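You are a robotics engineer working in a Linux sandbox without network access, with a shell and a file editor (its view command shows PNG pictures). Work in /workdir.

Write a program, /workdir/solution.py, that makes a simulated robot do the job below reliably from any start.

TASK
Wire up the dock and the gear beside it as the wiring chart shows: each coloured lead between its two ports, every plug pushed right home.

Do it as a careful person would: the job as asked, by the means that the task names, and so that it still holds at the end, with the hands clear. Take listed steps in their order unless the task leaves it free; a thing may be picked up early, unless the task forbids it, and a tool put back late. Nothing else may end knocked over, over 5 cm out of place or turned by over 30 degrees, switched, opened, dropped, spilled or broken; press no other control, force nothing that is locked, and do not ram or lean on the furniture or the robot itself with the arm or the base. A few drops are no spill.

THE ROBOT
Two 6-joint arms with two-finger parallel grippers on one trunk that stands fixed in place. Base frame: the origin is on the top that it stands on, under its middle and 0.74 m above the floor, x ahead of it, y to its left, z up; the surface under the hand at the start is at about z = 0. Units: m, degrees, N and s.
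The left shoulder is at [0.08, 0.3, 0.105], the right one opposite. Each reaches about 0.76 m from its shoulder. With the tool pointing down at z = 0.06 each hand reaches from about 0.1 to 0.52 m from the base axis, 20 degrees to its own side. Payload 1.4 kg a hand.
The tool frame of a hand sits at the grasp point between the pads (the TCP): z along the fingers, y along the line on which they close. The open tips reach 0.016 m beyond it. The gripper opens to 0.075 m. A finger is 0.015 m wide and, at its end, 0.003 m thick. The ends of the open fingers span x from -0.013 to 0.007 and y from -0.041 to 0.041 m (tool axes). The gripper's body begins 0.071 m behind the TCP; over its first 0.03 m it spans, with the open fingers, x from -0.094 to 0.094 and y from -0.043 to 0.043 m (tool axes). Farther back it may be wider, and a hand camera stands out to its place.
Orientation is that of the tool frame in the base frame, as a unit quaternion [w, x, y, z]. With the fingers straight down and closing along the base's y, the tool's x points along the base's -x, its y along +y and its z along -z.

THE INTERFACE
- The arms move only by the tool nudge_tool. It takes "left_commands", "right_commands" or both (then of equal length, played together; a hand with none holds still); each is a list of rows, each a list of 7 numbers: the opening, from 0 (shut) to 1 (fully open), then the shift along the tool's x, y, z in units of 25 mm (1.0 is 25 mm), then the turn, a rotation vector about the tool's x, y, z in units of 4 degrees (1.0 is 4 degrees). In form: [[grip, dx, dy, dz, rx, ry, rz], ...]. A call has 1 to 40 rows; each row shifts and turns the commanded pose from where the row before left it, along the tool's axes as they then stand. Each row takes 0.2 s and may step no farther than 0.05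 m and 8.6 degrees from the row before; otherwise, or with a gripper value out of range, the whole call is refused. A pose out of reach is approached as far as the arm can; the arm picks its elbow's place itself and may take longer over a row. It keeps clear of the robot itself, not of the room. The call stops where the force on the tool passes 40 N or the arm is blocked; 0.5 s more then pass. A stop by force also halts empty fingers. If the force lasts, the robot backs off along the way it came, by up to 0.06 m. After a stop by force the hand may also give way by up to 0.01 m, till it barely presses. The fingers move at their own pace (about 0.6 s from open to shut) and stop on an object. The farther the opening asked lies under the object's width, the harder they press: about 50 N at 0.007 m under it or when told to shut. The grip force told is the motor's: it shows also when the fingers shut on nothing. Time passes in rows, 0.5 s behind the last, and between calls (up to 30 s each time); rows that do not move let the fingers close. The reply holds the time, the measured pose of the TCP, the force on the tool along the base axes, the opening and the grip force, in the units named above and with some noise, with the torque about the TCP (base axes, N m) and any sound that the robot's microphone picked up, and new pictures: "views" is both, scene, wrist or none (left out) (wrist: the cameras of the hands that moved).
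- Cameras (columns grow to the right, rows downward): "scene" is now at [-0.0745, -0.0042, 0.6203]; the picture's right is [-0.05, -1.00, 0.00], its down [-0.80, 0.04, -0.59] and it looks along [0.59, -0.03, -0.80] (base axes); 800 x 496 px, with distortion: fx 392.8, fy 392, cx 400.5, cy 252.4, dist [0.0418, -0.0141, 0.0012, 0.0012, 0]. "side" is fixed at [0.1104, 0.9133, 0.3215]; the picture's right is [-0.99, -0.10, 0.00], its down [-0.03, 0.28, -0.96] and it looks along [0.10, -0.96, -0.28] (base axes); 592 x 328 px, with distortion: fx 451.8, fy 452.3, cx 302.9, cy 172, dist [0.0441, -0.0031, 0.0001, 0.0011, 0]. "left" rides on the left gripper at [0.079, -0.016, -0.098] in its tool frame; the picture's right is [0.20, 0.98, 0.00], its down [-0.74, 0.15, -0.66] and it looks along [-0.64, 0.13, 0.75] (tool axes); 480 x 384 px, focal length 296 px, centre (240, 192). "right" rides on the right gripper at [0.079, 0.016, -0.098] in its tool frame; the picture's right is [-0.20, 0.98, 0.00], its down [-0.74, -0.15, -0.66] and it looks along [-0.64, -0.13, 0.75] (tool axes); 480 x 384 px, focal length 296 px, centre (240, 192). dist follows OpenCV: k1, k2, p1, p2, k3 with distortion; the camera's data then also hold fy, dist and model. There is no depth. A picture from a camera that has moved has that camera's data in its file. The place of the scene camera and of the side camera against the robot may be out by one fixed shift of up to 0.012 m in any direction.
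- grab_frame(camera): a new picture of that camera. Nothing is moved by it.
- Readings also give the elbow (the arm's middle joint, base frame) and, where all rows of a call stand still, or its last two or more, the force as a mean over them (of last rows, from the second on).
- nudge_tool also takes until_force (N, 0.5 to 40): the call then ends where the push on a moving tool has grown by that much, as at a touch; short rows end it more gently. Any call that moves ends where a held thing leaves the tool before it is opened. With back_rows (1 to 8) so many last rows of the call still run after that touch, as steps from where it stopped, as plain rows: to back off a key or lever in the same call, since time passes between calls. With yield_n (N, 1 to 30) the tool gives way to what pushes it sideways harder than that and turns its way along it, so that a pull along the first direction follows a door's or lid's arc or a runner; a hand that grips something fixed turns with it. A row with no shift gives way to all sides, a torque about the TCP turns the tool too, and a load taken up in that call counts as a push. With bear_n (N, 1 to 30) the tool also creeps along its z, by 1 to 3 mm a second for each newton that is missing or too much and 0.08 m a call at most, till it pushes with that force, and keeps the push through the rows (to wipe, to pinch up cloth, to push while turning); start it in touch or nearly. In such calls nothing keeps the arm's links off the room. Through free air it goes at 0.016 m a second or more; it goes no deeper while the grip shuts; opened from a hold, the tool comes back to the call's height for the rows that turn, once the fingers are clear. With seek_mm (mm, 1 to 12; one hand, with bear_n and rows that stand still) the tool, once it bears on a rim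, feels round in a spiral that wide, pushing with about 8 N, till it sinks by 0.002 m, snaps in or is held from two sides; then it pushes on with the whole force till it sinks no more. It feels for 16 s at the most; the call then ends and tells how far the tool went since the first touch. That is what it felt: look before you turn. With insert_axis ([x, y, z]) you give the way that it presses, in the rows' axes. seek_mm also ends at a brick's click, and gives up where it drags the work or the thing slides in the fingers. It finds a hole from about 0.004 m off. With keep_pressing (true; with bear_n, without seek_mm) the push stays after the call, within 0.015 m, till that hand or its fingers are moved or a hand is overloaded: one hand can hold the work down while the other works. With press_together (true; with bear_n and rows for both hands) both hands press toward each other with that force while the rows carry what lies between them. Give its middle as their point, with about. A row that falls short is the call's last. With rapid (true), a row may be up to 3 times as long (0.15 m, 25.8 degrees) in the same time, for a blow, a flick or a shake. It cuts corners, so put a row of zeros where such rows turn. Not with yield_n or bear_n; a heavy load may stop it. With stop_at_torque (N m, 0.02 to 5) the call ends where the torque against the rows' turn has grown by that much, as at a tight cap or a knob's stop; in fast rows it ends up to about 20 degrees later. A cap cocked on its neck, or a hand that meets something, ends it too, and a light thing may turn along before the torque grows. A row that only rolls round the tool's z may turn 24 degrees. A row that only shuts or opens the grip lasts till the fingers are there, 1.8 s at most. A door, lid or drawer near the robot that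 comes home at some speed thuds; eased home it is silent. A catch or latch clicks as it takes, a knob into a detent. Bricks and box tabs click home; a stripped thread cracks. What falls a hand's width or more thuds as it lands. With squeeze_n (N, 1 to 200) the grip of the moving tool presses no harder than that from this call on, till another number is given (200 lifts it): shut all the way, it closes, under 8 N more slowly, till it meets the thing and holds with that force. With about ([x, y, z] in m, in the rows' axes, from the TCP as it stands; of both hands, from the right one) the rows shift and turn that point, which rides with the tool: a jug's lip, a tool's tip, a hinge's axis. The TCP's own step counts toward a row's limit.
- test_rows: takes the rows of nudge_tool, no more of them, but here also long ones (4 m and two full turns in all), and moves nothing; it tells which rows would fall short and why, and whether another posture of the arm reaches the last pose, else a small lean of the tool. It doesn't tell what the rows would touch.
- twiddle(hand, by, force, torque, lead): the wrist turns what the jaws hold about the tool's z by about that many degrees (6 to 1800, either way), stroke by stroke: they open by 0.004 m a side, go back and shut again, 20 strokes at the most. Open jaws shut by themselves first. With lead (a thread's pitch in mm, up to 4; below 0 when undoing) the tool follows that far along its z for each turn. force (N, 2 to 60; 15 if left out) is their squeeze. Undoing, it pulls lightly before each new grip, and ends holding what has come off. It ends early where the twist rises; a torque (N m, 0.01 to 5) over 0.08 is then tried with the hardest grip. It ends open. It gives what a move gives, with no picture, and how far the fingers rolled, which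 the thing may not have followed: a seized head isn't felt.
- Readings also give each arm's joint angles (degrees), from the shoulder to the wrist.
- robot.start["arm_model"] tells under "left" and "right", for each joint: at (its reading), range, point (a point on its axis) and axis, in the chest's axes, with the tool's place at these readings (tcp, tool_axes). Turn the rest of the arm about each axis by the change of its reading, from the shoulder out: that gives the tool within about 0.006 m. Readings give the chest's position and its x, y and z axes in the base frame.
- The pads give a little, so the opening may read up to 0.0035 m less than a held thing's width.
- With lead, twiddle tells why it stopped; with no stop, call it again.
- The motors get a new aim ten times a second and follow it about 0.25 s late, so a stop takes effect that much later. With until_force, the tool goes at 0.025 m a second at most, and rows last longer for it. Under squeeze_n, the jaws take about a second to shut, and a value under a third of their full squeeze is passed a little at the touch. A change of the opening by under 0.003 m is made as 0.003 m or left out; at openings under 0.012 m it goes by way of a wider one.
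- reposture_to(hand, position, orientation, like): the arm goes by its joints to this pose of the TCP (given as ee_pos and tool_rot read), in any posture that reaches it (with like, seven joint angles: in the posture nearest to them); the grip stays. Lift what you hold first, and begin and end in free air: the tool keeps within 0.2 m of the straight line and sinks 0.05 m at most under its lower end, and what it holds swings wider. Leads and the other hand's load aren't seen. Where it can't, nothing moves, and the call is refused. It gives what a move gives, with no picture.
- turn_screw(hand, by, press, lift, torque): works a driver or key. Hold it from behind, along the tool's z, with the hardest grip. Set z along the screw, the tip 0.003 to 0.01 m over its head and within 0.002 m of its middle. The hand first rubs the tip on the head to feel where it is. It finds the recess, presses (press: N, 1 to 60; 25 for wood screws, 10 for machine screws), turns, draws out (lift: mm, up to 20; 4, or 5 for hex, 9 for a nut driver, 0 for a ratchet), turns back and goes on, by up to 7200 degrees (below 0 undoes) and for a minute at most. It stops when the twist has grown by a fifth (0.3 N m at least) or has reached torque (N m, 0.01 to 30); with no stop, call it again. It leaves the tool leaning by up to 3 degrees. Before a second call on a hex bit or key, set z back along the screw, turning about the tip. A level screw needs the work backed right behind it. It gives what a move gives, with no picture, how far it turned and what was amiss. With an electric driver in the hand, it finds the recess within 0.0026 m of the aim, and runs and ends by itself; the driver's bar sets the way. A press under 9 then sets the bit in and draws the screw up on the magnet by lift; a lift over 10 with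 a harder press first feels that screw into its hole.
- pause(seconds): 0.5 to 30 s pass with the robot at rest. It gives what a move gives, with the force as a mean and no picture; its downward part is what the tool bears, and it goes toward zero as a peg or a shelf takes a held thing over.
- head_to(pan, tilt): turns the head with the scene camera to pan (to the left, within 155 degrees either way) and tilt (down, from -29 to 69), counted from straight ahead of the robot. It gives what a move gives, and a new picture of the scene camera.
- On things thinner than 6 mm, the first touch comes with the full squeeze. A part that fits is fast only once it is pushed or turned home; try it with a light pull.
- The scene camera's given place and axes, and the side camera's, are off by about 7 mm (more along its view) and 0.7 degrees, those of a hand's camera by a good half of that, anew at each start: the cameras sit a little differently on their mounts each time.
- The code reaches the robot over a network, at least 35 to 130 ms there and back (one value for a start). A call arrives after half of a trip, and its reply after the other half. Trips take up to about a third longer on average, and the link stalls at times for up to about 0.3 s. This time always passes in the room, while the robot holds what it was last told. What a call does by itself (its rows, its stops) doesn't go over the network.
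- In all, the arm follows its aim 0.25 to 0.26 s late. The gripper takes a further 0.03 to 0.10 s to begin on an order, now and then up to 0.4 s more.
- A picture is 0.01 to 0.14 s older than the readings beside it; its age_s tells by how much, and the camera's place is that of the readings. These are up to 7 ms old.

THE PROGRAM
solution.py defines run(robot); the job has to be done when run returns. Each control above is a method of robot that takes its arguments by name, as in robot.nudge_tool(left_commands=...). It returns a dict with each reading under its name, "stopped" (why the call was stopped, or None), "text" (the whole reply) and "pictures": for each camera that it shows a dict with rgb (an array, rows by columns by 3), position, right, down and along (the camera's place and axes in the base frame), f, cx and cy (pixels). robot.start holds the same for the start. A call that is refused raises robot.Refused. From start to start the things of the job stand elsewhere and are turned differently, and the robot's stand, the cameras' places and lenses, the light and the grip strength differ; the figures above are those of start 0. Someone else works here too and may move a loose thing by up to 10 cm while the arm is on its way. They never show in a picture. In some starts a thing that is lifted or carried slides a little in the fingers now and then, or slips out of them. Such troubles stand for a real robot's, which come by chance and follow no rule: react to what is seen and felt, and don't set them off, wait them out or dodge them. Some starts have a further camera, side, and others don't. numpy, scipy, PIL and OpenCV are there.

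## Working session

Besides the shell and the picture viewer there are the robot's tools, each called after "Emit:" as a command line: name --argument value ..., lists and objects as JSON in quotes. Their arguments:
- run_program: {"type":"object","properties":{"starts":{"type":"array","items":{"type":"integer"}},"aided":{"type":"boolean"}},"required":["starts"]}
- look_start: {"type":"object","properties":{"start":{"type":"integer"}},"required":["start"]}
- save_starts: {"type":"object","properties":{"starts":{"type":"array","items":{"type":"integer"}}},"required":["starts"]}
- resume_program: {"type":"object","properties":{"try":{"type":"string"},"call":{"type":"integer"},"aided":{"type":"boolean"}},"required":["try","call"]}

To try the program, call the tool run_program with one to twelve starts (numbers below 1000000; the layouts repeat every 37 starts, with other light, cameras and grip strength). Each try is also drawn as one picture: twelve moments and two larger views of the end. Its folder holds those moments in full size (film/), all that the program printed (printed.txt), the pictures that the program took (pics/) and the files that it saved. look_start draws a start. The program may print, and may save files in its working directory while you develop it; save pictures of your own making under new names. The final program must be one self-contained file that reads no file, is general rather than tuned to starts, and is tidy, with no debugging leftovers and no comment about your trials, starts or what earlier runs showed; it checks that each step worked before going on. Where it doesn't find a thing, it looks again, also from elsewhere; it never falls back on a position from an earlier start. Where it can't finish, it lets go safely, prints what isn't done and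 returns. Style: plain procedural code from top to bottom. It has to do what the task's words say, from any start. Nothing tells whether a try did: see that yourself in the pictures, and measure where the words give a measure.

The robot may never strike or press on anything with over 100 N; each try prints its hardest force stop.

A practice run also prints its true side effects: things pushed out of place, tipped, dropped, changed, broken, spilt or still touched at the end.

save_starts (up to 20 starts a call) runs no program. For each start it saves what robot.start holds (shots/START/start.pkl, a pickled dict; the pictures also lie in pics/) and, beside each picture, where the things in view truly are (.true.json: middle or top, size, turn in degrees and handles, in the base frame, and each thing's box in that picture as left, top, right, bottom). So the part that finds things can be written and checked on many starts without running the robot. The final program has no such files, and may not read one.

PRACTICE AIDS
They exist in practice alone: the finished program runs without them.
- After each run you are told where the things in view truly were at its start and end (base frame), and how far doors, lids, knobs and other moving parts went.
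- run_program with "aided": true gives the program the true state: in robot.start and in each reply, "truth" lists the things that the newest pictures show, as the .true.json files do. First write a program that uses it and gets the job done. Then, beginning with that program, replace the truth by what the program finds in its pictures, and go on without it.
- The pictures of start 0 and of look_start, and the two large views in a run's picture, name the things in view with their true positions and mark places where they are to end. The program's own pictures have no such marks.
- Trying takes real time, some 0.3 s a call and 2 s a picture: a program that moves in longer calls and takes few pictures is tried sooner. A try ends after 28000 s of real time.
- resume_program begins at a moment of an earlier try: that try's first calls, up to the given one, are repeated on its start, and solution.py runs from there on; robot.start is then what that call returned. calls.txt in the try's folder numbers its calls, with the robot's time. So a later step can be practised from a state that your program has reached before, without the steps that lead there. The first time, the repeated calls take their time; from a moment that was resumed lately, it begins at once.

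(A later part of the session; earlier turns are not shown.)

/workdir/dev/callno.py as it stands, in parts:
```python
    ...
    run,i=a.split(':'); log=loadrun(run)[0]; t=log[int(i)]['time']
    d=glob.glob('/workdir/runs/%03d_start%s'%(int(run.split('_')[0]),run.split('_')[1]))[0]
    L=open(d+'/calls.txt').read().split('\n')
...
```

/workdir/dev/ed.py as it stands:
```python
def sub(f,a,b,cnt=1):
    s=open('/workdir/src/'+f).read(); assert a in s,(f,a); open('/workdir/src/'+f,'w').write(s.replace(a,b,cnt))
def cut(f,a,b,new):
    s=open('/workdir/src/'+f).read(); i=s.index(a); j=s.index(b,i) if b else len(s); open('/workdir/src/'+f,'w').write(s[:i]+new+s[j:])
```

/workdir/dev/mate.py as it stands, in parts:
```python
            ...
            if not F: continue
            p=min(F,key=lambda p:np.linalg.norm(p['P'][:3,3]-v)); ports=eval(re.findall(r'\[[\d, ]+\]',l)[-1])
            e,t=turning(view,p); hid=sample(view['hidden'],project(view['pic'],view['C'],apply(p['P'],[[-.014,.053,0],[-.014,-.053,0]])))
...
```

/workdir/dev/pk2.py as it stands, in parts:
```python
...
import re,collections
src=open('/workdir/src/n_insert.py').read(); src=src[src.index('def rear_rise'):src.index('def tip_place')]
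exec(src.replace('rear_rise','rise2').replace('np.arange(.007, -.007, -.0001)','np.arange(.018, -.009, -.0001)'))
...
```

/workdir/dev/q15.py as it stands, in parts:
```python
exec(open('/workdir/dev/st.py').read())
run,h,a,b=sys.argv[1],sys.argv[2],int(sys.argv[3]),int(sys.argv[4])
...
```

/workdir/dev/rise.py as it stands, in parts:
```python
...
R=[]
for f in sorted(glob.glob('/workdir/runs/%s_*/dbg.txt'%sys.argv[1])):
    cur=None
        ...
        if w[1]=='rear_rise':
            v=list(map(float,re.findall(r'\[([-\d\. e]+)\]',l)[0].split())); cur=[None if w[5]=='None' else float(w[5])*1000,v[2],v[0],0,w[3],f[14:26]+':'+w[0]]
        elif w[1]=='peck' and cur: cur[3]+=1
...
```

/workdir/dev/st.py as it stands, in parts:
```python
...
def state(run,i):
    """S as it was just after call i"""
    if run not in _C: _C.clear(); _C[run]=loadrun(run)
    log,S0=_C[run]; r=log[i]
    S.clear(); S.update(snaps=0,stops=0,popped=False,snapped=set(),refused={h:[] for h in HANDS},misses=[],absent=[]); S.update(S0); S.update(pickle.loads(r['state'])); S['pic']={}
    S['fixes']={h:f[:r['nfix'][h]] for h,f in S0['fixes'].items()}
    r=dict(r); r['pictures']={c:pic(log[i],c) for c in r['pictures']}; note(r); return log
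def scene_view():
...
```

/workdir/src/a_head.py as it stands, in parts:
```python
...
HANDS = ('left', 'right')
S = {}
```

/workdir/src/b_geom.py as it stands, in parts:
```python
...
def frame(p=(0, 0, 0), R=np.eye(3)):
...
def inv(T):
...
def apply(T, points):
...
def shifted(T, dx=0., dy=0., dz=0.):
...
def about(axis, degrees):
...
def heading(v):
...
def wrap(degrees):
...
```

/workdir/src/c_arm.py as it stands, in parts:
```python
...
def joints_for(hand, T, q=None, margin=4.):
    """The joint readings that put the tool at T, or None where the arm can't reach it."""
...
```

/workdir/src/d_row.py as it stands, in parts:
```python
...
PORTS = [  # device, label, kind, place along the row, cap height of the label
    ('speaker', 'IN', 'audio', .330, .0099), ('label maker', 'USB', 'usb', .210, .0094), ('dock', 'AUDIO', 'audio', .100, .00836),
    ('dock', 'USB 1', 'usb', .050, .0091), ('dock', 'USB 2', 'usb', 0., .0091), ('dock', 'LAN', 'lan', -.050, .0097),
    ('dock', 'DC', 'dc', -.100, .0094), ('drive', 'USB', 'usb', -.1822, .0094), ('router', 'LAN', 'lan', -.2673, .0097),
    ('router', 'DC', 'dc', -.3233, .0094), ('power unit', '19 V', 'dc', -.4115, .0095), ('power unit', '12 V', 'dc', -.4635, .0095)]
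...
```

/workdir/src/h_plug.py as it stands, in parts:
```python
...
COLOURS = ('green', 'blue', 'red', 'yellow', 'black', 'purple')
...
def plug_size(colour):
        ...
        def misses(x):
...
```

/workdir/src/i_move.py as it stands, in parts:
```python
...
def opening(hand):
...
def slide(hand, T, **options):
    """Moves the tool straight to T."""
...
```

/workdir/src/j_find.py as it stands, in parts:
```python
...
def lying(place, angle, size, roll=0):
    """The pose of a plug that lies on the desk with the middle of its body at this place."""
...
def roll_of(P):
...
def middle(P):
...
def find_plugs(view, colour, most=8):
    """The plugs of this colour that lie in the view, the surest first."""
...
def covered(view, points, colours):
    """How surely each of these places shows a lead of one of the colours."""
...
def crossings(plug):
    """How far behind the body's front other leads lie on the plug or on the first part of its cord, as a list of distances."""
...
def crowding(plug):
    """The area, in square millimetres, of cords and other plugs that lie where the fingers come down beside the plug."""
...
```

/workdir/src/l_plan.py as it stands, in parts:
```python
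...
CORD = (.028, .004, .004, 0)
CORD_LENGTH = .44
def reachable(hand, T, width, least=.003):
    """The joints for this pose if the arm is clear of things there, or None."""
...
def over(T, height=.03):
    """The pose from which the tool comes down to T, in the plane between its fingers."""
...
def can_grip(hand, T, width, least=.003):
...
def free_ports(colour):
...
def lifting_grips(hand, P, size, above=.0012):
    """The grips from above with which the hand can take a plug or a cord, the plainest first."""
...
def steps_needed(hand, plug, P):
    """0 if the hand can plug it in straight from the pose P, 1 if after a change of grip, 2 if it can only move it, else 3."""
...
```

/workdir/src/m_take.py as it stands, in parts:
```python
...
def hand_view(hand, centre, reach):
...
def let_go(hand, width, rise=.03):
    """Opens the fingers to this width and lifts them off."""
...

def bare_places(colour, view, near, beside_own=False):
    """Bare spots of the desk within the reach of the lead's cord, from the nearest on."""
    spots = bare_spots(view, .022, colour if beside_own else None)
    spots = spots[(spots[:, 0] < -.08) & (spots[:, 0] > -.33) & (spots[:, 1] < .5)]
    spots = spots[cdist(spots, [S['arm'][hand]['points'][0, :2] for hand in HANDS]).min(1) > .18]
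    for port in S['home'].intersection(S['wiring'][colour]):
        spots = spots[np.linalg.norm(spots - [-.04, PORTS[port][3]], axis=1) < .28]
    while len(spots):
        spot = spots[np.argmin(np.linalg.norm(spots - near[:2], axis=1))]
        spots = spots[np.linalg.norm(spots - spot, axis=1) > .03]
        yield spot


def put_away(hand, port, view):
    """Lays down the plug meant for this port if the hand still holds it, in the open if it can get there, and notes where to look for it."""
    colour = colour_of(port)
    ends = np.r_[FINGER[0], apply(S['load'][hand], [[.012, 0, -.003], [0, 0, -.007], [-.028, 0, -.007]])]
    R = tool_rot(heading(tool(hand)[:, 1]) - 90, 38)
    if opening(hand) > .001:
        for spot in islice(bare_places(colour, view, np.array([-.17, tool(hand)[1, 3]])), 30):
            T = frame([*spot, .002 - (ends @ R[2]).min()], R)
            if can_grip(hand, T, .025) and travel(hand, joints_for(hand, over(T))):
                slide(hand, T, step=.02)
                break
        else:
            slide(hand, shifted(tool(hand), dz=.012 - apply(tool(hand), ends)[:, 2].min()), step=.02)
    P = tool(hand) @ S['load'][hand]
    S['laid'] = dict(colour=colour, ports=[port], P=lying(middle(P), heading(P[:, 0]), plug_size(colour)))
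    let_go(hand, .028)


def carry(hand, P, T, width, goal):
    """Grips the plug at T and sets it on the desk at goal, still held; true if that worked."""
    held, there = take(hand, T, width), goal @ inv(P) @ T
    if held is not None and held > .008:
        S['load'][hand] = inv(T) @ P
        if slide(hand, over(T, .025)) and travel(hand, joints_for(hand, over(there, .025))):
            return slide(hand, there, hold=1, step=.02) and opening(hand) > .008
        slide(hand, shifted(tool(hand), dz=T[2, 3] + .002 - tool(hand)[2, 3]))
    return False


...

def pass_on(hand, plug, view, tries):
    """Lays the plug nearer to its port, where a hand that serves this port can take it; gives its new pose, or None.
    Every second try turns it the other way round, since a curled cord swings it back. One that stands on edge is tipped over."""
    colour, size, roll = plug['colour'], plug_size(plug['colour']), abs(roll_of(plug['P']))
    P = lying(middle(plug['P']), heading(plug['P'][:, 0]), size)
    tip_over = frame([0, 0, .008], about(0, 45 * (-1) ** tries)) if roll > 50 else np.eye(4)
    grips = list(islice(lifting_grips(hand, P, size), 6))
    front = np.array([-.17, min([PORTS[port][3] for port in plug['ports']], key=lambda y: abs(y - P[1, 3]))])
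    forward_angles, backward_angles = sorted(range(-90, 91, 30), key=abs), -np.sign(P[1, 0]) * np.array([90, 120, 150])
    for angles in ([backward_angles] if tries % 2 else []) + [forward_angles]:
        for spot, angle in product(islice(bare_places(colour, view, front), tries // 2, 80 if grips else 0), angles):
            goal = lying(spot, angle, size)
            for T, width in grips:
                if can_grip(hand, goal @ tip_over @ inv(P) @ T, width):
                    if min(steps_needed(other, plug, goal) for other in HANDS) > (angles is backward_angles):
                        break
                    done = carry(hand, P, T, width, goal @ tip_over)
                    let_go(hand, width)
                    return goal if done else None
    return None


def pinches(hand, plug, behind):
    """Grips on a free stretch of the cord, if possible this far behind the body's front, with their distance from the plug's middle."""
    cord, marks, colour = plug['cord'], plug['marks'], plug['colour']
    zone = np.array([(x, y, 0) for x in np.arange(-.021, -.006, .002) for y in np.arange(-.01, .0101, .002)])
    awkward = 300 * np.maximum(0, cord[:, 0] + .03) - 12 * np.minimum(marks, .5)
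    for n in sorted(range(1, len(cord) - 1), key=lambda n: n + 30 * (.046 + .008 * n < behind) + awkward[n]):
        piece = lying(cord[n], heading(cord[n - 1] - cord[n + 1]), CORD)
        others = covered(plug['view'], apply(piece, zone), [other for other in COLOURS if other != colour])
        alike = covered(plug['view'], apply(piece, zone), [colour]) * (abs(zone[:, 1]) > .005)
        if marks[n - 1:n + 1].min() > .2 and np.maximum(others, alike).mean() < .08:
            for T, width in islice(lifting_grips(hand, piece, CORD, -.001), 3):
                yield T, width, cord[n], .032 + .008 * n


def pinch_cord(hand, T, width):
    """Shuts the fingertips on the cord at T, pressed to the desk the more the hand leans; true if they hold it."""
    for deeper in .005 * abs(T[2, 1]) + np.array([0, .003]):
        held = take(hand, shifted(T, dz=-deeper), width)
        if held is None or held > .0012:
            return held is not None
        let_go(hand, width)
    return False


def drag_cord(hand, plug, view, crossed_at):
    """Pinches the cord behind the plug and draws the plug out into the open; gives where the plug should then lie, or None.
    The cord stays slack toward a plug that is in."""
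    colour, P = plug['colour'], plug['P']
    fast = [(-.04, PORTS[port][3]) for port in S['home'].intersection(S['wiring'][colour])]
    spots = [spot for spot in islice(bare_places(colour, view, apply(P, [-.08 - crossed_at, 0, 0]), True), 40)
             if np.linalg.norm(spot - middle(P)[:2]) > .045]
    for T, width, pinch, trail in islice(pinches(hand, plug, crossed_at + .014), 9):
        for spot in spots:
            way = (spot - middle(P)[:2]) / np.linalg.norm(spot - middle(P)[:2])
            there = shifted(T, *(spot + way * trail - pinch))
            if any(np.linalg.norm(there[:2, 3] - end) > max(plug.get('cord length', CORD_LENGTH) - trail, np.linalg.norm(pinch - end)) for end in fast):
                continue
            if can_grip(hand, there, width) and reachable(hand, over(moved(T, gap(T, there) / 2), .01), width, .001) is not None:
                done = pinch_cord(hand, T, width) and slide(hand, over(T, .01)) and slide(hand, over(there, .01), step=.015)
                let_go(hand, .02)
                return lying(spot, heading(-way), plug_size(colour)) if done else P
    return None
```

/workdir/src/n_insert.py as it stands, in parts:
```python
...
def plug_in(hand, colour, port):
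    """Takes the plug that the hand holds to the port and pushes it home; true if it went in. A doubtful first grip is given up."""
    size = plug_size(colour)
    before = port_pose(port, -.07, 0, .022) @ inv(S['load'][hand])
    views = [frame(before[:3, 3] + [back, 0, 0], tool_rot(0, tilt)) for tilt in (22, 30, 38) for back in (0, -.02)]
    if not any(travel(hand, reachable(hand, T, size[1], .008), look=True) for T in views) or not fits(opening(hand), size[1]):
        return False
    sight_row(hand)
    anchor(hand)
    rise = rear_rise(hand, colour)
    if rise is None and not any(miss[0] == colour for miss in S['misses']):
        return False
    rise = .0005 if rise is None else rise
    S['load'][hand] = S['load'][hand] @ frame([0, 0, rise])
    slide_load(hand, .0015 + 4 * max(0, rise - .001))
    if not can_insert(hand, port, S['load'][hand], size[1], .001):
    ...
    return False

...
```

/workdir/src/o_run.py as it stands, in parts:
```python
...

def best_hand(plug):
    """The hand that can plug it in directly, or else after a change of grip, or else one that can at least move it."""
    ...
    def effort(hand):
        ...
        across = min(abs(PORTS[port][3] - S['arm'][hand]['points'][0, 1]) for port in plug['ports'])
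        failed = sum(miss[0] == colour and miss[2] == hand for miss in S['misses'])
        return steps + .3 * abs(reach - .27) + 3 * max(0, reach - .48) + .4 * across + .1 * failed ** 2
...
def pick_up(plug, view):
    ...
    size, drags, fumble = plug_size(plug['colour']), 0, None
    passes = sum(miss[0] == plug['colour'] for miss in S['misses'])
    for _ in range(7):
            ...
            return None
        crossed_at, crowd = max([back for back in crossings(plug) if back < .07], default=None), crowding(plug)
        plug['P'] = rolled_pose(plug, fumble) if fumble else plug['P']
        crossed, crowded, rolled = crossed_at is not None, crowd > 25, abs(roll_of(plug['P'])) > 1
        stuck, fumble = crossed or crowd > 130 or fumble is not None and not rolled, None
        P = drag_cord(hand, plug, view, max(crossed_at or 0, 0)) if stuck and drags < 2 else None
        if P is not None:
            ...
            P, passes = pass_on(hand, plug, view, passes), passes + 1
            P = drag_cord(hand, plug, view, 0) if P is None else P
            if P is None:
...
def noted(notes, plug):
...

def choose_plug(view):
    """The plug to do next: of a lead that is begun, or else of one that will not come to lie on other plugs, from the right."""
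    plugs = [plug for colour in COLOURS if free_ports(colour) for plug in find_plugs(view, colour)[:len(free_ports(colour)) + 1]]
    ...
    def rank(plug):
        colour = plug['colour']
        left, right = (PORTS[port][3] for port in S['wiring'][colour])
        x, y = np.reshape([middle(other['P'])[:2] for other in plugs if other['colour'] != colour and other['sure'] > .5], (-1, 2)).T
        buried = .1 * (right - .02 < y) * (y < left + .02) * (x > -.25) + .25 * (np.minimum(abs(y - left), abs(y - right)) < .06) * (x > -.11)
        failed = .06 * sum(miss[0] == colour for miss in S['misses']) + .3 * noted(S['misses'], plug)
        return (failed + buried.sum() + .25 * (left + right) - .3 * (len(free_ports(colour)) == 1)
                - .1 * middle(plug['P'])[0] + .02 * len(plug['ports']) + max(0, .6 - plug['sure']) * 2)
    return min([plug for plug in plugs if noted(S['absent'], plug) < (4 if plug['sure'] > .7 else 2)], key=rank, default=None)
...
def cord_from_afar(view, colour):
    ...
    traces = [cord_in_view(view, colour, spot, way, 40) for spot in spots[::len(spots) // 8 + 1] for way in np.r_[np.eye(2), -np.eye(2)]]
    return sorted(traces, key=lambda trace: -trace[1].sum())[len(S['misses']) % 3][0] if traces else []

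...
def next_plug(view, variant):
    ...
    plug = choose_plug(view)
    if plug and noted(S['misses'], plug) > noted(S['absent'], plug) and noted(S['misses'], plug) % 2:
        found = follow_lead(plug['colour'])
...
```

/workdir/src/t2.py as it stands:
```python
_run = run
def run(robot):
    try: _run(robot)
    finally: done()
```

```bash
cd /workdir && cp -r src old/src_052 && cat > /tmp/e2.py <<'EOF'
exec(open('/workdir/dev/ed.py').read())
sub('m_take.py', "                slide(hand, T, step=.02)\n", "                slide(hand, T, until_force=15)\n")
sub('m_take.py', "[:, 2].min()), step=.02)\n", "[:, 2].min()), until_force=15)\n")
sub('m_take.py', "return slide(hand, there, hold=1, step=.02) and opening(hand) > .008", "return slide(hand, there, hold=1, until_force=25) and opening(hand) > .008")
sub('m_take.py', "def bare_places(colour, view, near, beside_own=False):", "def bare_places(colour, view, near, beside_own=False, reach=.28):")
sub('m_take.py', '''    for port in S['home'].intersection(S['wiring'][colour]):
        spots = spots[np.linalg.norm(spots - [-.04, PORTS[port][3]], axis=1) < .28]
''', '''    for end in fast_ends(colour):
        spots = spots[np.linalg.norm(spots - end, axis=1) < reach]
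''')
sub('m_take.py', "def bare_places(", '''def fast_ends(colour):
    """Where the lead's cord leaves a plug that is in."""
    return [np.array([-.04, PORTS[port][3]]) for port in S['home'].intersection(S['wiring'][colour])]


def bare_places(''')
cut('m_take.py', 'def pass_on(', 'def pinches(', '''def better_poses(plug, view, tries):
    """Poses nearer to the plug's port, each with the pose halfway there and the pose that it must be possible to take it from.
    They turn it the way that uncurls its cord: right ahead, or only a little if the cord swings it back; any way round as a last resort."""
    colour, place, size = plug['colour'], middle(plug['P'])[:2], plug_size(plug['colour'])
    port = min(plug['ports'], key=lambda port: abs(PORTS[port][3] - place[1]))
    side = 45 if port == S['wiring'][colour][0] else -45
    start = wrap(heading(plug['P'][:, 0]) - side) + side
    ahead, little = sorted(range(-90, 91, 30), key=abs), start - np.sign(start) * np.array([40, 20, 0])
    for angles, uncurl in [(ahead, True), (little, True)][::(-1) ** tries] + [(ahead, False)]:
        for spot, angle in product(islice(bare_places(colour, view, np.array([-.17, PORTS[port][3]]), reach=.38), tries // 2, 80), angles):
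            goal = lying(spot, angle, size)
            if all(np.linalg.norm(apply(goal, [-.094, 0, 0])[:2] - end) < .31 for end in fast_ends(colour)):
                halfway = lying((place + spot) / 2, (start + angle) / 2, size) if uncurl else goal
                yield goal, halfway, goal if angles is ahead else lying(spot, start, size)


def pass_on(hand, plug, view, tries):
    """Lays the plug where a hand that serves its port can take it; gives its new pose, or None. One that stands on edge is tipped over."""
    size, roll = plug_size(plug['colour']), abs(roll_of(plug['P']))
    P = lying(middle(plug['P']), heading(plug['P'][:, 0]), size)
    tip_over = frame([0, 0, .008], about(0, 45 * (-1) ** tries)) if roll > 50 else np.eye(4)
    grips = list(islice(lifting_grips(hand, P, size), 6))
    for goal, halfway, settled in better_poses(plug, view, tries) if grips else ():
        for T, width in grips:
            if joints_for(hand, over(halfway @ inv(P) @ T)) is not None and can_grip(hand, goal @ tip_over @ inv(P) @ T, width):
                if min(steps_needed(other, plug, settled) for other in HANDS) > (settled is not goal):
                    break
                done = carry(hand, P, T, width, goal @ tip_over)
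                let_go(hand, width)
                return goal if done else None
    return None


''')
cut('m_take.py', 'def pinches(', 'def pinch_cord(', '''def pinches(hand, plug, behind):
    """Grips on a free stretch of the cord, if possible this far behind the body's front, with that piece's pose and distance from the plug's middle."""
    cord, marks, colour = plug['cord'], plug['marks'], plug['colour']
    zone = np.array([(x, y, 0) for x in np.arange(-.021, -.006, .002) for y in np.arange(-.01, .0101, .002)])
    others, options = [other for other in COLOURS if other != colour], []
    for n in range(1, len(cord) - 1):
        piece = lying(cord[n], heading(cord[n - 1] - cord[n + 1]), CORD)
        alike = covered(plug['view'], apply(piece, zone), [colour]) * (abs(zone[:, 1]) > .005)
        beside, above = (covered(plug['view'], apply(piece, zone + [0, 0, z]), others) for z in (0, .014))
        if marks[n - 1:n + 1].min() > .2 and np.maximum(beside, alike).mean() < .08:
            awkward = 300 * max(0, cord[n, 0] + .03) - 12 * min(marks[n], .5) + 30 * (.046 + .008 * n < behind) + 10 * (above.mean() > .08)
            options.append((n + awkward, n, piece))
    for _, n, piece in sorted(options):
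        for T, width in islice(lifting_grips(hand, piece, CORD, -.001), 3):
            yield T, width, piece, .032 + .008 * n


''')
cut('m_take.py', 'def drag_cord(', None, '''def drag_ways(hand, plug, view, crossed_at):
    """Pinches with a shift that draws the plug to a bare spot and leaves the cord slack, and whether that shift crosses another lead.
    Those that don't cross one and that pull along the cord come first."""
    colour, place, ways = plug['colour'], middle(plug['P'])[:2], []
    spots = islice(bare_places(colour, view, apply(plug['P'], [-.08 - crossed_at, 0, 0]), True), 40)
    spots = [spot for spot in spots if np.linalg.norm(spot - place) > .045]
    for (n, (T, width, piece, trail)), (m, spot) in product(enumerate(islice(pinches(hand, plug, crossed_at + .014), 18)), enumerate(spots)):
        pinch, slack = middle(piece)[:2], plug.get('cord length', CORD_LENGTH) - trail
        shift = spot + (spot - place) * trail / np.linalg.norm(spot - place) - pinch
        if all(np.linalg.norm(pinch + shift - end) <= max(slack, np.linalg.norm(pinch - end)) for end in fast_ends(colour)):
            path = np.c_[pinch + np.linspace(0, 1, 120)[:, None] * shift, np.full(120, .004)]
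            snags = bool(covered(view, path, [other for other in COLOURS if other != colour]).max() > .5)
            bend = abs(wrap(heading(shift) - heading(-piece[:, 0])))
            ways.append((2 * n + m + 60 * snags + max(0, bend - 70) / 2, T, width, shift, snags, lying(spot, heading(place - spot), plug_size(colour))))
    return [way[1:] for way in sorted(ways, key=lambda way: way[0])]


def drag_cord(hand, plug, view, crossed_at=0, must=True):
    """Pinches the cord behind the plug and draws the plug out into the open; gives where the plug should then lie, or None.
    It passes over other leads only if it must."""
    for T, width, shift, snags, goal in drag_ways(hand, plug, view, crossed_at):
        there, lift = shifted(T, *shift), .025 if snags else .01
        if (must or not snags) and can_grip(hand, there, width) and reachable(hand, over(shifted(T, *shift / 2), lift), width, .001) is not None:
            done = pinch_cord(hand, T, width) and slide(hand, over(T, lift)) and slide(hand, over(there, lift), step=.015)
            let_go(hand, .02)
            return goal if done else plug['P']
    return None
''')
sub('o_run.py', "P = drag_cord(hand, plug, view, max(crossed_at or 0, 0)) if stuck and drags < 2 else None",
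 "P = drag_cord(hand, plug, view, max(crossed_at or 0, 0), blocked) if (crossed or blocked) and drags < 2 else None")
sub('o_run.py', '''        crossed_at, crowd = max([back for back in crossings(plug) if back < .07], default=None), crowding(plug)
''', '''        backs, crowd = [back for back in crossings(plug) if back < .07], crowding(plug)
''')
sub('o_run.py', "crossed, crowded, rolled = crossed_at is not None, crowd > 25,", "crossed, crowded, rolled = bool(backs), crowd > 25,")
sub('o_run.py', "stuck, fumble = crossed or crowd > 130 or fumble is not None and not rolled, None", "blocked, fumble = min(backs, default=1) < .04 or crowd > 130 or fumble is not None and not rolled, None")
sub('o_run.py', "max(crossed_at or 0, 0), blocked)", "max(backs + [0]), blocked)")
sub('o_run.py', "P = drag_cord(hand, plug, view, 0) if P is None else P", "P = drag_cord(hand, plug, view) if P is None else P")
sub('o_run.py', "def best_hand(plug):", '''def misses(colour):
    return [miss for miss in S['misses'] if miss[0] == colour]


def best_hand(plug):''')
sub('o_run.py', "failed = sum(miss[0] == colour and miss[2] == hand for miss in S['misses'])", "failed = sum(miss[2] == hand for miss in misses(colour))")
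sub('o_run.py', "passes = sum(miss[0] == plug['colour'] for miss in S['misses'])", "passes = len(misses(plug['colour']))")
sub('o_run.py', "failed = .06 * sum(miss[0] == colour for miss in S['misses']) + .3 * noted(S['misses'], plug)", "failed = .06 * len(misses(colour)) + .3 * (noted(S['misses'], plug) // 2 + noted(S['absent'], plug))")
sub('o_run.py', '''        return (failed + buried.sum() + .25 * (left + right) - .3 * (len(free_ports(colour)) == 1)
                - .1 * middle(plug['P'])[0] +''', '''        urgent = .3 * (len(free_ports(colour)) == 1) + .3 * (place[0] > -.05 and place[1] < .2 and plug['sure'] > .6) + .1 * place[0]
        return (failed + buried.sum() - urgent + .25 * (left + right) +''')
sub('o_run.py', "        colour = plug['colour']\n        left, right", "        colour, place = plug['colour'], middle(plug['P'])\n        left, right")
sub('o_run.py', "return (failed + buried.sum() - urgent + .25 * (left + right) + .02 * len(plug['ports']) + max(0, .6 - plug['sure']) * 2)", "return failed + buried.sum() - urgent + .25 * (left + right) + .02 * len(plug['ports']) + max(0, .6 - plug['sure']) * 2")
sub('o_run.py', '''"""The plug to do next: of a lead that is begun, or else of one that will not come to lie on other plugs, from the right."""''',
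 '''"""The plug to do next: of a lead that is begun, or one close to the fronts, or one whose lead will not come to lie on other plugs."""''')
sub('o_run.py', "and noted(S['misses'], plug) % 2:", "and len(misses(plug['colour'])) % 2:")
sub('o_run.py', "[len(S['misses']) % 3][0]", "[len(misses(colour)) % 3][0]")
sub('n_insert.py', "if rise is None and not any(miss[0] == colour for miss in S['misses']):", "if rise is None and len(misses(colour)) < 2:")
sub('n_insert.py', "A doubtful first grip is given up.", "At first a doubtful grip is given up.")
EOF
python3 /tmp/e2.py && ./mk t2.py && sed -n 1,60p src/o_run.py && grep -n "def joints_for" -A28 src/c_arm.py
```

```text
# ---------------------------------------------------------------- the job
# S['misses'] lists the tries that failed, each by the lead's colour, the place and the hand.
# S['absent'] lists the colours and places where a close look showed no plug.
# S['laid'] is the plug that had to be laid down last.

def misses(colour):
    return [miss for miss in S['misses'] if miss[0] == colour]


def best_hand(plug):
    """The hand that can plug it in directly, or else after a change of grip, or else one that can at least move it."""
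    colour, P = plug['colour'], plug['P']

    def effort(hand):
        steps = (0, .15, .4, .8)[steps_needed(hand, plug, P)]
        reach = np.linalg.norm((P[:3, 3] - S['arm'][hand]['points'][0])[:2])
        across = min(abs(PORTS[port][3] - S['arm'][hand]['points'][0, 1]) for port in plug['ports'])
        failed = sum(miss[2] == hand for miss in misses(colour))
        return steps + .3 * abs(reach - .27) + 3 * max(0, reach - .48) + .4 * across + .1 * failed ** 2
    return min(HANDS, key=effort)


def pick_up(plug, view):
    """Gets the plug into a hand, ready for its port, after moving it to a handier place if need be; gives that plan, or None."""
    size, drags, fumble = plug_size(plug['colour']), 0, None
    passes = len(misses(plug['colour']))
    for _ in range(7):
        hand = S['last hand'] = best_hand(plug)
        park(HANDS[hand == 'left'])
        plug = look_closely(hand, plug)
        if plug is None:
            return None
        backs, crowd = [back for back in crossings(plug) if back < .07], crowding(plug)
        plug['P'] = rolled_pose(plug, fumble) if fumble else plug['P']
        crossed, crowded, rolled = bool(backs), crowd > 25, abs(roll_of(plug['P'])) > 1
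        blocked, fumble = min(backs, default=1) < .04 or crowd > 130 or fumble is not None and not rolled, None
        P = drag_cord(hand, plug, view, max(backs + [0]), blocked) if (crossed or blocked) and drags < 2 else None
        if P is not None:
            plug, drags = dict(plug, P=P), drags + 1
            continue
        P, plan = plug['P'], next(direct_plans(plug, plug['P'], [hand]), None)
        steps = regrip_plan(hand, plug, view, crossed, crowded) if (crossed or crowded or not plan) and not rolled else None
        if steps:
            held, (P, plan) = take_in_two_grips(hand, plug, *steps), steps[2:]
        elif plan:
            held = take(hand, plan['T'], plan['width'])
        else:
            P, passes = pass_on(hand, plug, view, passes), passes + 1
            P = drag_cord(hand, plug, view) if P is None else P
            if P is None:
                return None
            plug = dict(plug, P=P)
            continue
        if fits(held, size[1]):
            S['load'][hand] = gripped(tool(hand), P)
            slide(hand, over(plan['T'], .04))
            return plan
        let_go(hand, plan['width'])
38:def joints_for(hand, T, q=None, margin=4.):
39-    """The joint readings that put the tool at T, or None where the arm can't reach it."""
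40-    arm = S['arm'][hand]
41-    if q is None:
42-        bearing = heading(T[:3, 3] - .16 * T[:3, 2] - .04 * T[:3, 0] - arm['points'][0])
43-        side = 1 if hand == 'left' else -1
44-        q = np.radians([-side * bearing, 30, 80, 60, 90, side * wrap(heading(T[:3, 1]) - bearing - 90)])
45-    for _ in range(20):
46-        at, axes, points = forward(arm, q)
47-        miss = gap(at, T)
48-        if np.abs(miss).max() < 2e-5:
49-            low, high = arm['range'].T + np.radians([[margin], [-margin]])
50-            return q if np.all((q > low) & (q < high)) else None
51-        J = jacobian(axes, points, at[:3, 3])
52-        step = np.linalg.solve(J.T @ J + 1e-5 * np.eye(6), J.T @ miss)
53-        q = q + step / max(1, np.abs(step).max() / .5)
54-    return None
55-
56-
57-def joints_read(reply, hand):
58-    """The joint readings, refined by the finer reading of the tool's pose."""
59-    q, weight = np.radians(reply[hand + '_joint angles'])[JOINTS], np.array([5, 5, 5, 1, 1, 1])
60-    at, axes, points = forward(S['told'][hand], q)
61-    J = jacobian(axes, points, at[:3, 3]) * weight[:, None]
62-    return q + np.linalg.solve(J.T @ J + 1e-3 * np.eye(6), J.T @ (gap(at, pose_read(reply, hand)) * weight))
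```

```bash
cd /workdir && cat > dev/q16.py <<'EOF'
# replays the planning of every pass / drag of the runs with the present code
exec(open('/workdir/dev/st.py').read())
import re
def carry(hand,P,T,w,goal): return True
def let_go(*a): pass
def pinch_cord(hand,T,w): global PIN; PIN=T; return True
def slide(hand,T,**k): global END; END=T; return True
what=sys.argv[1]
for run in sys.argv[2:]:
    d=glob.glob('/workdir/runs/%03d_start%s'%(int(run.split('_')[0]),run.split('_')[1]))[0]; last=None; ports=None; n=0
    for l in open(d+'/dbg.txt'):
        w=l.split()
        if w[1]=='choose_plug' and w[3]!='None': ports=eval(re.findall(r'\[[\d, ]+\]',l)[-1]); 
        if w[1]=='look_closely' and w[4]!='None': last=(int(w[0]),w[2],w[4],np.array(list(map(float,re.findall(r'\[([-\d\. e]+)\]',l)[0].split())))/1000)
        elif w[1]==what and last:
            i,h,col,v=last; last=None; n+=1
            if n>5: break
            log=state(run,i); j=i
            while 'scene' not in log[j]['pictures']: j-=1
            state(run,j); view=scene_view(); state(run,i); t0=time.time()
            F=find_plugs(hand_view(h,v*[1,1,0],.12),col)
            if not F: continue
            p=min(F,key=lambda p:np.linalg.norm(p['P'][:3,3]-v)); p['ports']=[q for q in ports if q in free_ports(col)] or free_ports(col)
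            f=lambda P:'None' if P is None else '(%.0f,%.0f,%.0f)'%(*P[:2,3]*1000,heading(P[:,0]))
            if what=='pass_on': new=[f(pass_on(h,p,view,k)) for k in (0,1)]
            else:
                backs=[b for b in crossings(p) if b<.07]; W=drag_ways(h,p,view,max(backs+[0])); new=[]
                for must in (True,False):
                    r=drag_cord(h,p,view,max(backs+[0]),must); new+=[f(r)+('' if r is None else ' shift %s lift %.0f'%(((END-PIN)[:2,3]*1000).round(),1000*(END-PIN)[2,3]))]
                new+=[np.round(np.array(backs[:1]+backs[-1:])*1000)]
            print(run,i,h,col,f(p['P']),p['ports'],'old',re.sub(r' pitch.*|\s+',' ',l.split('->')[1])[:40],'new',*new,'%.1fs'%(time.time()-t0),flush=True)
EOF
python3 dev/q16.py pass_on 52_82 52_95 52_81 52_92 52_77 52_93 49_58 2>&1 | cut -c1-200
```

```text
52_82 65 right purple (-7,-199,87) [11] old  None t 124  new (-170,-443,30) (-102,-322,47) 30.0s
52_82 86 right purple (-6,-198,89) [11] old  None t 147  new None None 0.6s
52_82 103 right purple (-6,-197,94) [11] old  None t 180  new None None 0.6s
52_82 698 right black (-317,-296,112) [6] old  [-115. -156.1 6.5] yaw -60.0   new (-163,-88,60) (-166,-87,72) 0.9s
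52_82 708 right black (-137,-128,179) [6] old  [-122. -158. 6.5] yaw -90.0   new (-163,-88,60) (-285,-261,139) 19.4s
52_95 96 right purple (-148,-399,77) [11] old  [-127.1 -498.1 6.5] yaw -120.0   new (-108,-479,30) (-77,-424,37) 5.2s
52_95 507 left green (-151,490,177) [0] old  [-158. 337. 6.] yaw 30.0   new (-158,337,30) (-264,338,137) 10.7s
52_95 627 right black (-217,-294,95) [6] old  [-137.1 -164.1 6.5] yaw -60.0   new (-161,-108,60) (-160,-109,55) 1.0s
52_95 637 right black (-149,-125,172) [6] old  [-144.1 -166. 6.5] yaw -90.0   new (-161,-108,60) (-285,-264,132) 21.2s
52_95 647 right black (-158,-130,170) [6] old  [-107.1 -129.9 6.5] yaw 60.0   new (-161,-108,60) (-287,-233,130) 18.6s
52_81 183 right black (-344,-162,123) [6] old  None t 281  new None None 0.4s
52_81 397 right black (-259,-251,122) [6] old  [-197.6 -198.1 6.5] yaw -60.0   new (-171,-86,90) (-169,-86,82) 1.0s
52_81 408 right black (-250,-140,-152) [6] old  [-204.6 -172. 6.5] yaw 90.0   new (-171,-86,90) (-238,-279,168) 5.0s
52_92 295 right red (-20,86,116) [7] old  None t 435  new None None 0.6s
52_92 334 right red (-18,87,100) [7] old  None t 509  new None None 0.6s
52_92 541 left blue (-322,348,97) [1] old  [-159.7 217. 6. ] yaw 30.0   new (-158,210,0) (-148,248,57) 1.4s
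52_77 577 left green (-60,239,120) [2] old  [-158.8 107. 6. ] yaw 30.0   new (-159,107,30) (-159,107,30) 30.5s
52_93 84 right purple (-121,-347,142) [11] old  [-163.5 -451.9 6.5] yaw 60.0   new (-163,-452,60) (-204,-377,-178) 21.0s
49_58 458 left green (-152,490,177) [0] old  [-157.9 337. 6. ] yaw 30.0   new (-158,337,30) (-258,338,137) 11.0s
49_58 570 right black (-282,-225,150) [10] old  [-107.9 -361. 6.5] yaw 30.0   new (-128,-309,30) (-258,-31,-170) 29.3s
49_58 581 right black (-172,-354,108) [10] old  [-127. -380.1 6.5] yaw -120.0   new (-128,-309,30) (-83,-199,68) 8.8s
49_58 592 right black (-178,-381,166) [10] old  [-183.9 -321. 6.5] yaw 30.0   new (-94,-288,-90) (-293,-390,-154) 10.9s
49_58 603 right black (-262,-295,109) [10] old  [-203. -340.1 6.5] yaw -120.0   new (-128,-309,30) (-83,-199,69) 8.9s
```

```bash
cd /workdir && python3 dev/q16.py drag_cord 52_74 52_100 52_86 52_95 52_108 52_93 2>&1 | cut -c1-220
```

```text
52_74 133 right red (-20,-19,112) [7] old  [-70.2 -82.5 6. ] yaw 42.7   new (-70,-82,43) shift [-132.  -36.] lift 10 (-70,-82,43) shift [-132.  -36.] lift 10 [] 4.3s
52_74 249 right yellow (-213,-2,70) [5] old  [-213. -1.5 7. ] yaw 70.4   new (-252,-113,71) shift [ -45. -110.] lift 10 (-252,-113,71) shift [ -45. -110.] lift 10 [ 4. 53.] 0.6s
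52_74 264 right yellow (-220,-1,105) [5] old  [-184.2 -130.5 7. ] yaw 105.3   new (-184,-130,105) shift [  38. -130.] lift 10 (-184,-130,105) shift [  38. -130.] lift 10 [ 0. 68.] 1.0s
52_74 413 left green (-177,81,-43) [2] old  [-216.7 155.2 6. ] yaw -65.6   new (-176,44,104) shift [  13. -205.] lift 25 None [63. 65.] 1.0s
52_74 640 left blue (-4,99,-59) [3] old  [-66.8 100.6 6. ] yaw 10.7   new (-131,202,-37) shift [-157.   76.] lift 10 (-131,202,-37) shift [-157.   76.] lift 10 [] 1.2s
52_100 438 left green (-168,128,-138) [0, 2] old  [-105.7 231.7 6. ] yaw -118.7   new (-133,225,-106) shift [ -4. 122.] lift 25 None [-7. 61.] 1.2s
52_100 449 left green (-50,279,60) [0, 2] old  [-88.9 249.1 6. ] yaw 30.4   new (-89,249,30) shift [-78.   8.] lift 25 None [-12.  -1.] 1.4s
52_100 550 left green (9,283,14) [2] old  [-145.1 265.4 6. ] yaw 5.7   new (-145,265,6) shift [-158.    1.] lift 25 None [66. 70.] 0.9s
52_100 783 left green (-41,111,45) [2] old  [-41. 110.5 6. ] yaw 44.8   new None None [-11.  -6.] 0.6s
52_100 799 left green (-38,123,72) [2] old  None t 1205  new None None [-12.  43.] 0.6s
52_86 191 right red (-81,-18,75) [7] old  [-108.8 -126.4 6. ] yaw 75.5   new (-109,-126,75) shift [ -29. -108.] lift 10 (-109,-126,75) shift [ -29. -108.] lift 10 [42. 45.] 1.2s
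52_86 201 right red (-72,-21,77) [7] old  [-101.2 -148.4 6. ] yaw 77.0   new (-101,-148,77) shift [ -31. -127.] lift 10 (-101,-148,77) shift [ -31. -127.] lift 10 [60. 64.] 1.1s
52_86 415 left green (-28,372,75) [0] old  [-325.5 545.3 6.5] yaw 180.0   new (-69,334,34) shift [-79. -12.] lift 10 (-69,334,34) shift [-79. -12.] lift 10 [] 1.5s
52_86 579 right black (-318,-150,63) [6, 10] old  [-271.2 -227.2 6.5] yaw 129.3   new (-244,-282,124) shift [ 128. -129.] lift 10 (-244,-282,124) shift [ 128. -129.] lift 10 [] 1.2s
52_95 330 right yellow (-218,28,102) [8] old  [-191.9 -68.5 7. ] yaw 105.6   new (-195,-39,111) shift [ 31. -65.] lift 10 (-195,-39,111) shift [ 31. -65.] lift 10 [41. 44.] 1.3s
52_95 340 right yellow (-214,8,95) [8] old  [-210.5 -114. 7. ] yaw 91.5   new (-184,-47,126) shift [ 59. -43.] lift 10 (-184,-47,126) shift [ 59. -43.] lift 10 [38. 40.] 1.3s
52_95 557 left green (-130,470,98) [2] old  [-296.5 -372.2 6.5] yaw 99.9   new (-120,404,98) shift [ 21. -69.] lift 10 (-120,404,98) shift [ 21. -69.] lift 10 [] 0.8s
52_95 617 right black (-321,-300,107) [6] old  [-261.5 -329.9 6.5] yaw 162.9   new (-300,-363,108) shift [ 20. -63.] lift 10 (-300,-363,108) shift [ 20. -63.] lift 10 [-7. -7.] 1.1s
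52_108 61 right black (-56,-362,102) [10] old  [ -78.1 -435.1 6.5] yaw 67.4   new (-78,-435,67) shift [-80. -68.] lift 25 None [69. 70.] 0.9s
52_108 459 left green (-58,136,44) [0] old  [-134.3 102.6 6. ] yaw 19.3   new (-112,123,4) shift [-68.  20.] lift 10 (-112,123,4) shift [-68.  20.] lift 10 [] 1.1s
52_108 468 left green (-103,86,13) [0] old  None t 669  new None None [58. 65.] 0.8s
52_108 547 left green (-54,81,-42) [2] old  [-125.2 146.5 6. ] yaw -42.6   new (-125,145,-42) shift [-71.  64.] lift 10 (-125,145,-42) shift [-71.  64.] lift 10 [23. 30.] 1.1s
52_93 75 right purple (-79,-296,115) [11] old  [ -78.7 -354.1 6.5] yaw 82.7   new (-79,-356,83) shift [-29. -64.] lift 10 (-79,-356,83) shift [-29. -64.] lift 10 [-10. -10.] 1.2s
52_93 105 right purple (-186,-375,117) [11] old  [-131. -411.8 6.5] yaw 153.8   new (-157,-433,117) shift [ 28. -59.] lift 10 (-157,-433,117) shift [ 28. -59.] lift 10 [] 1.2s
```

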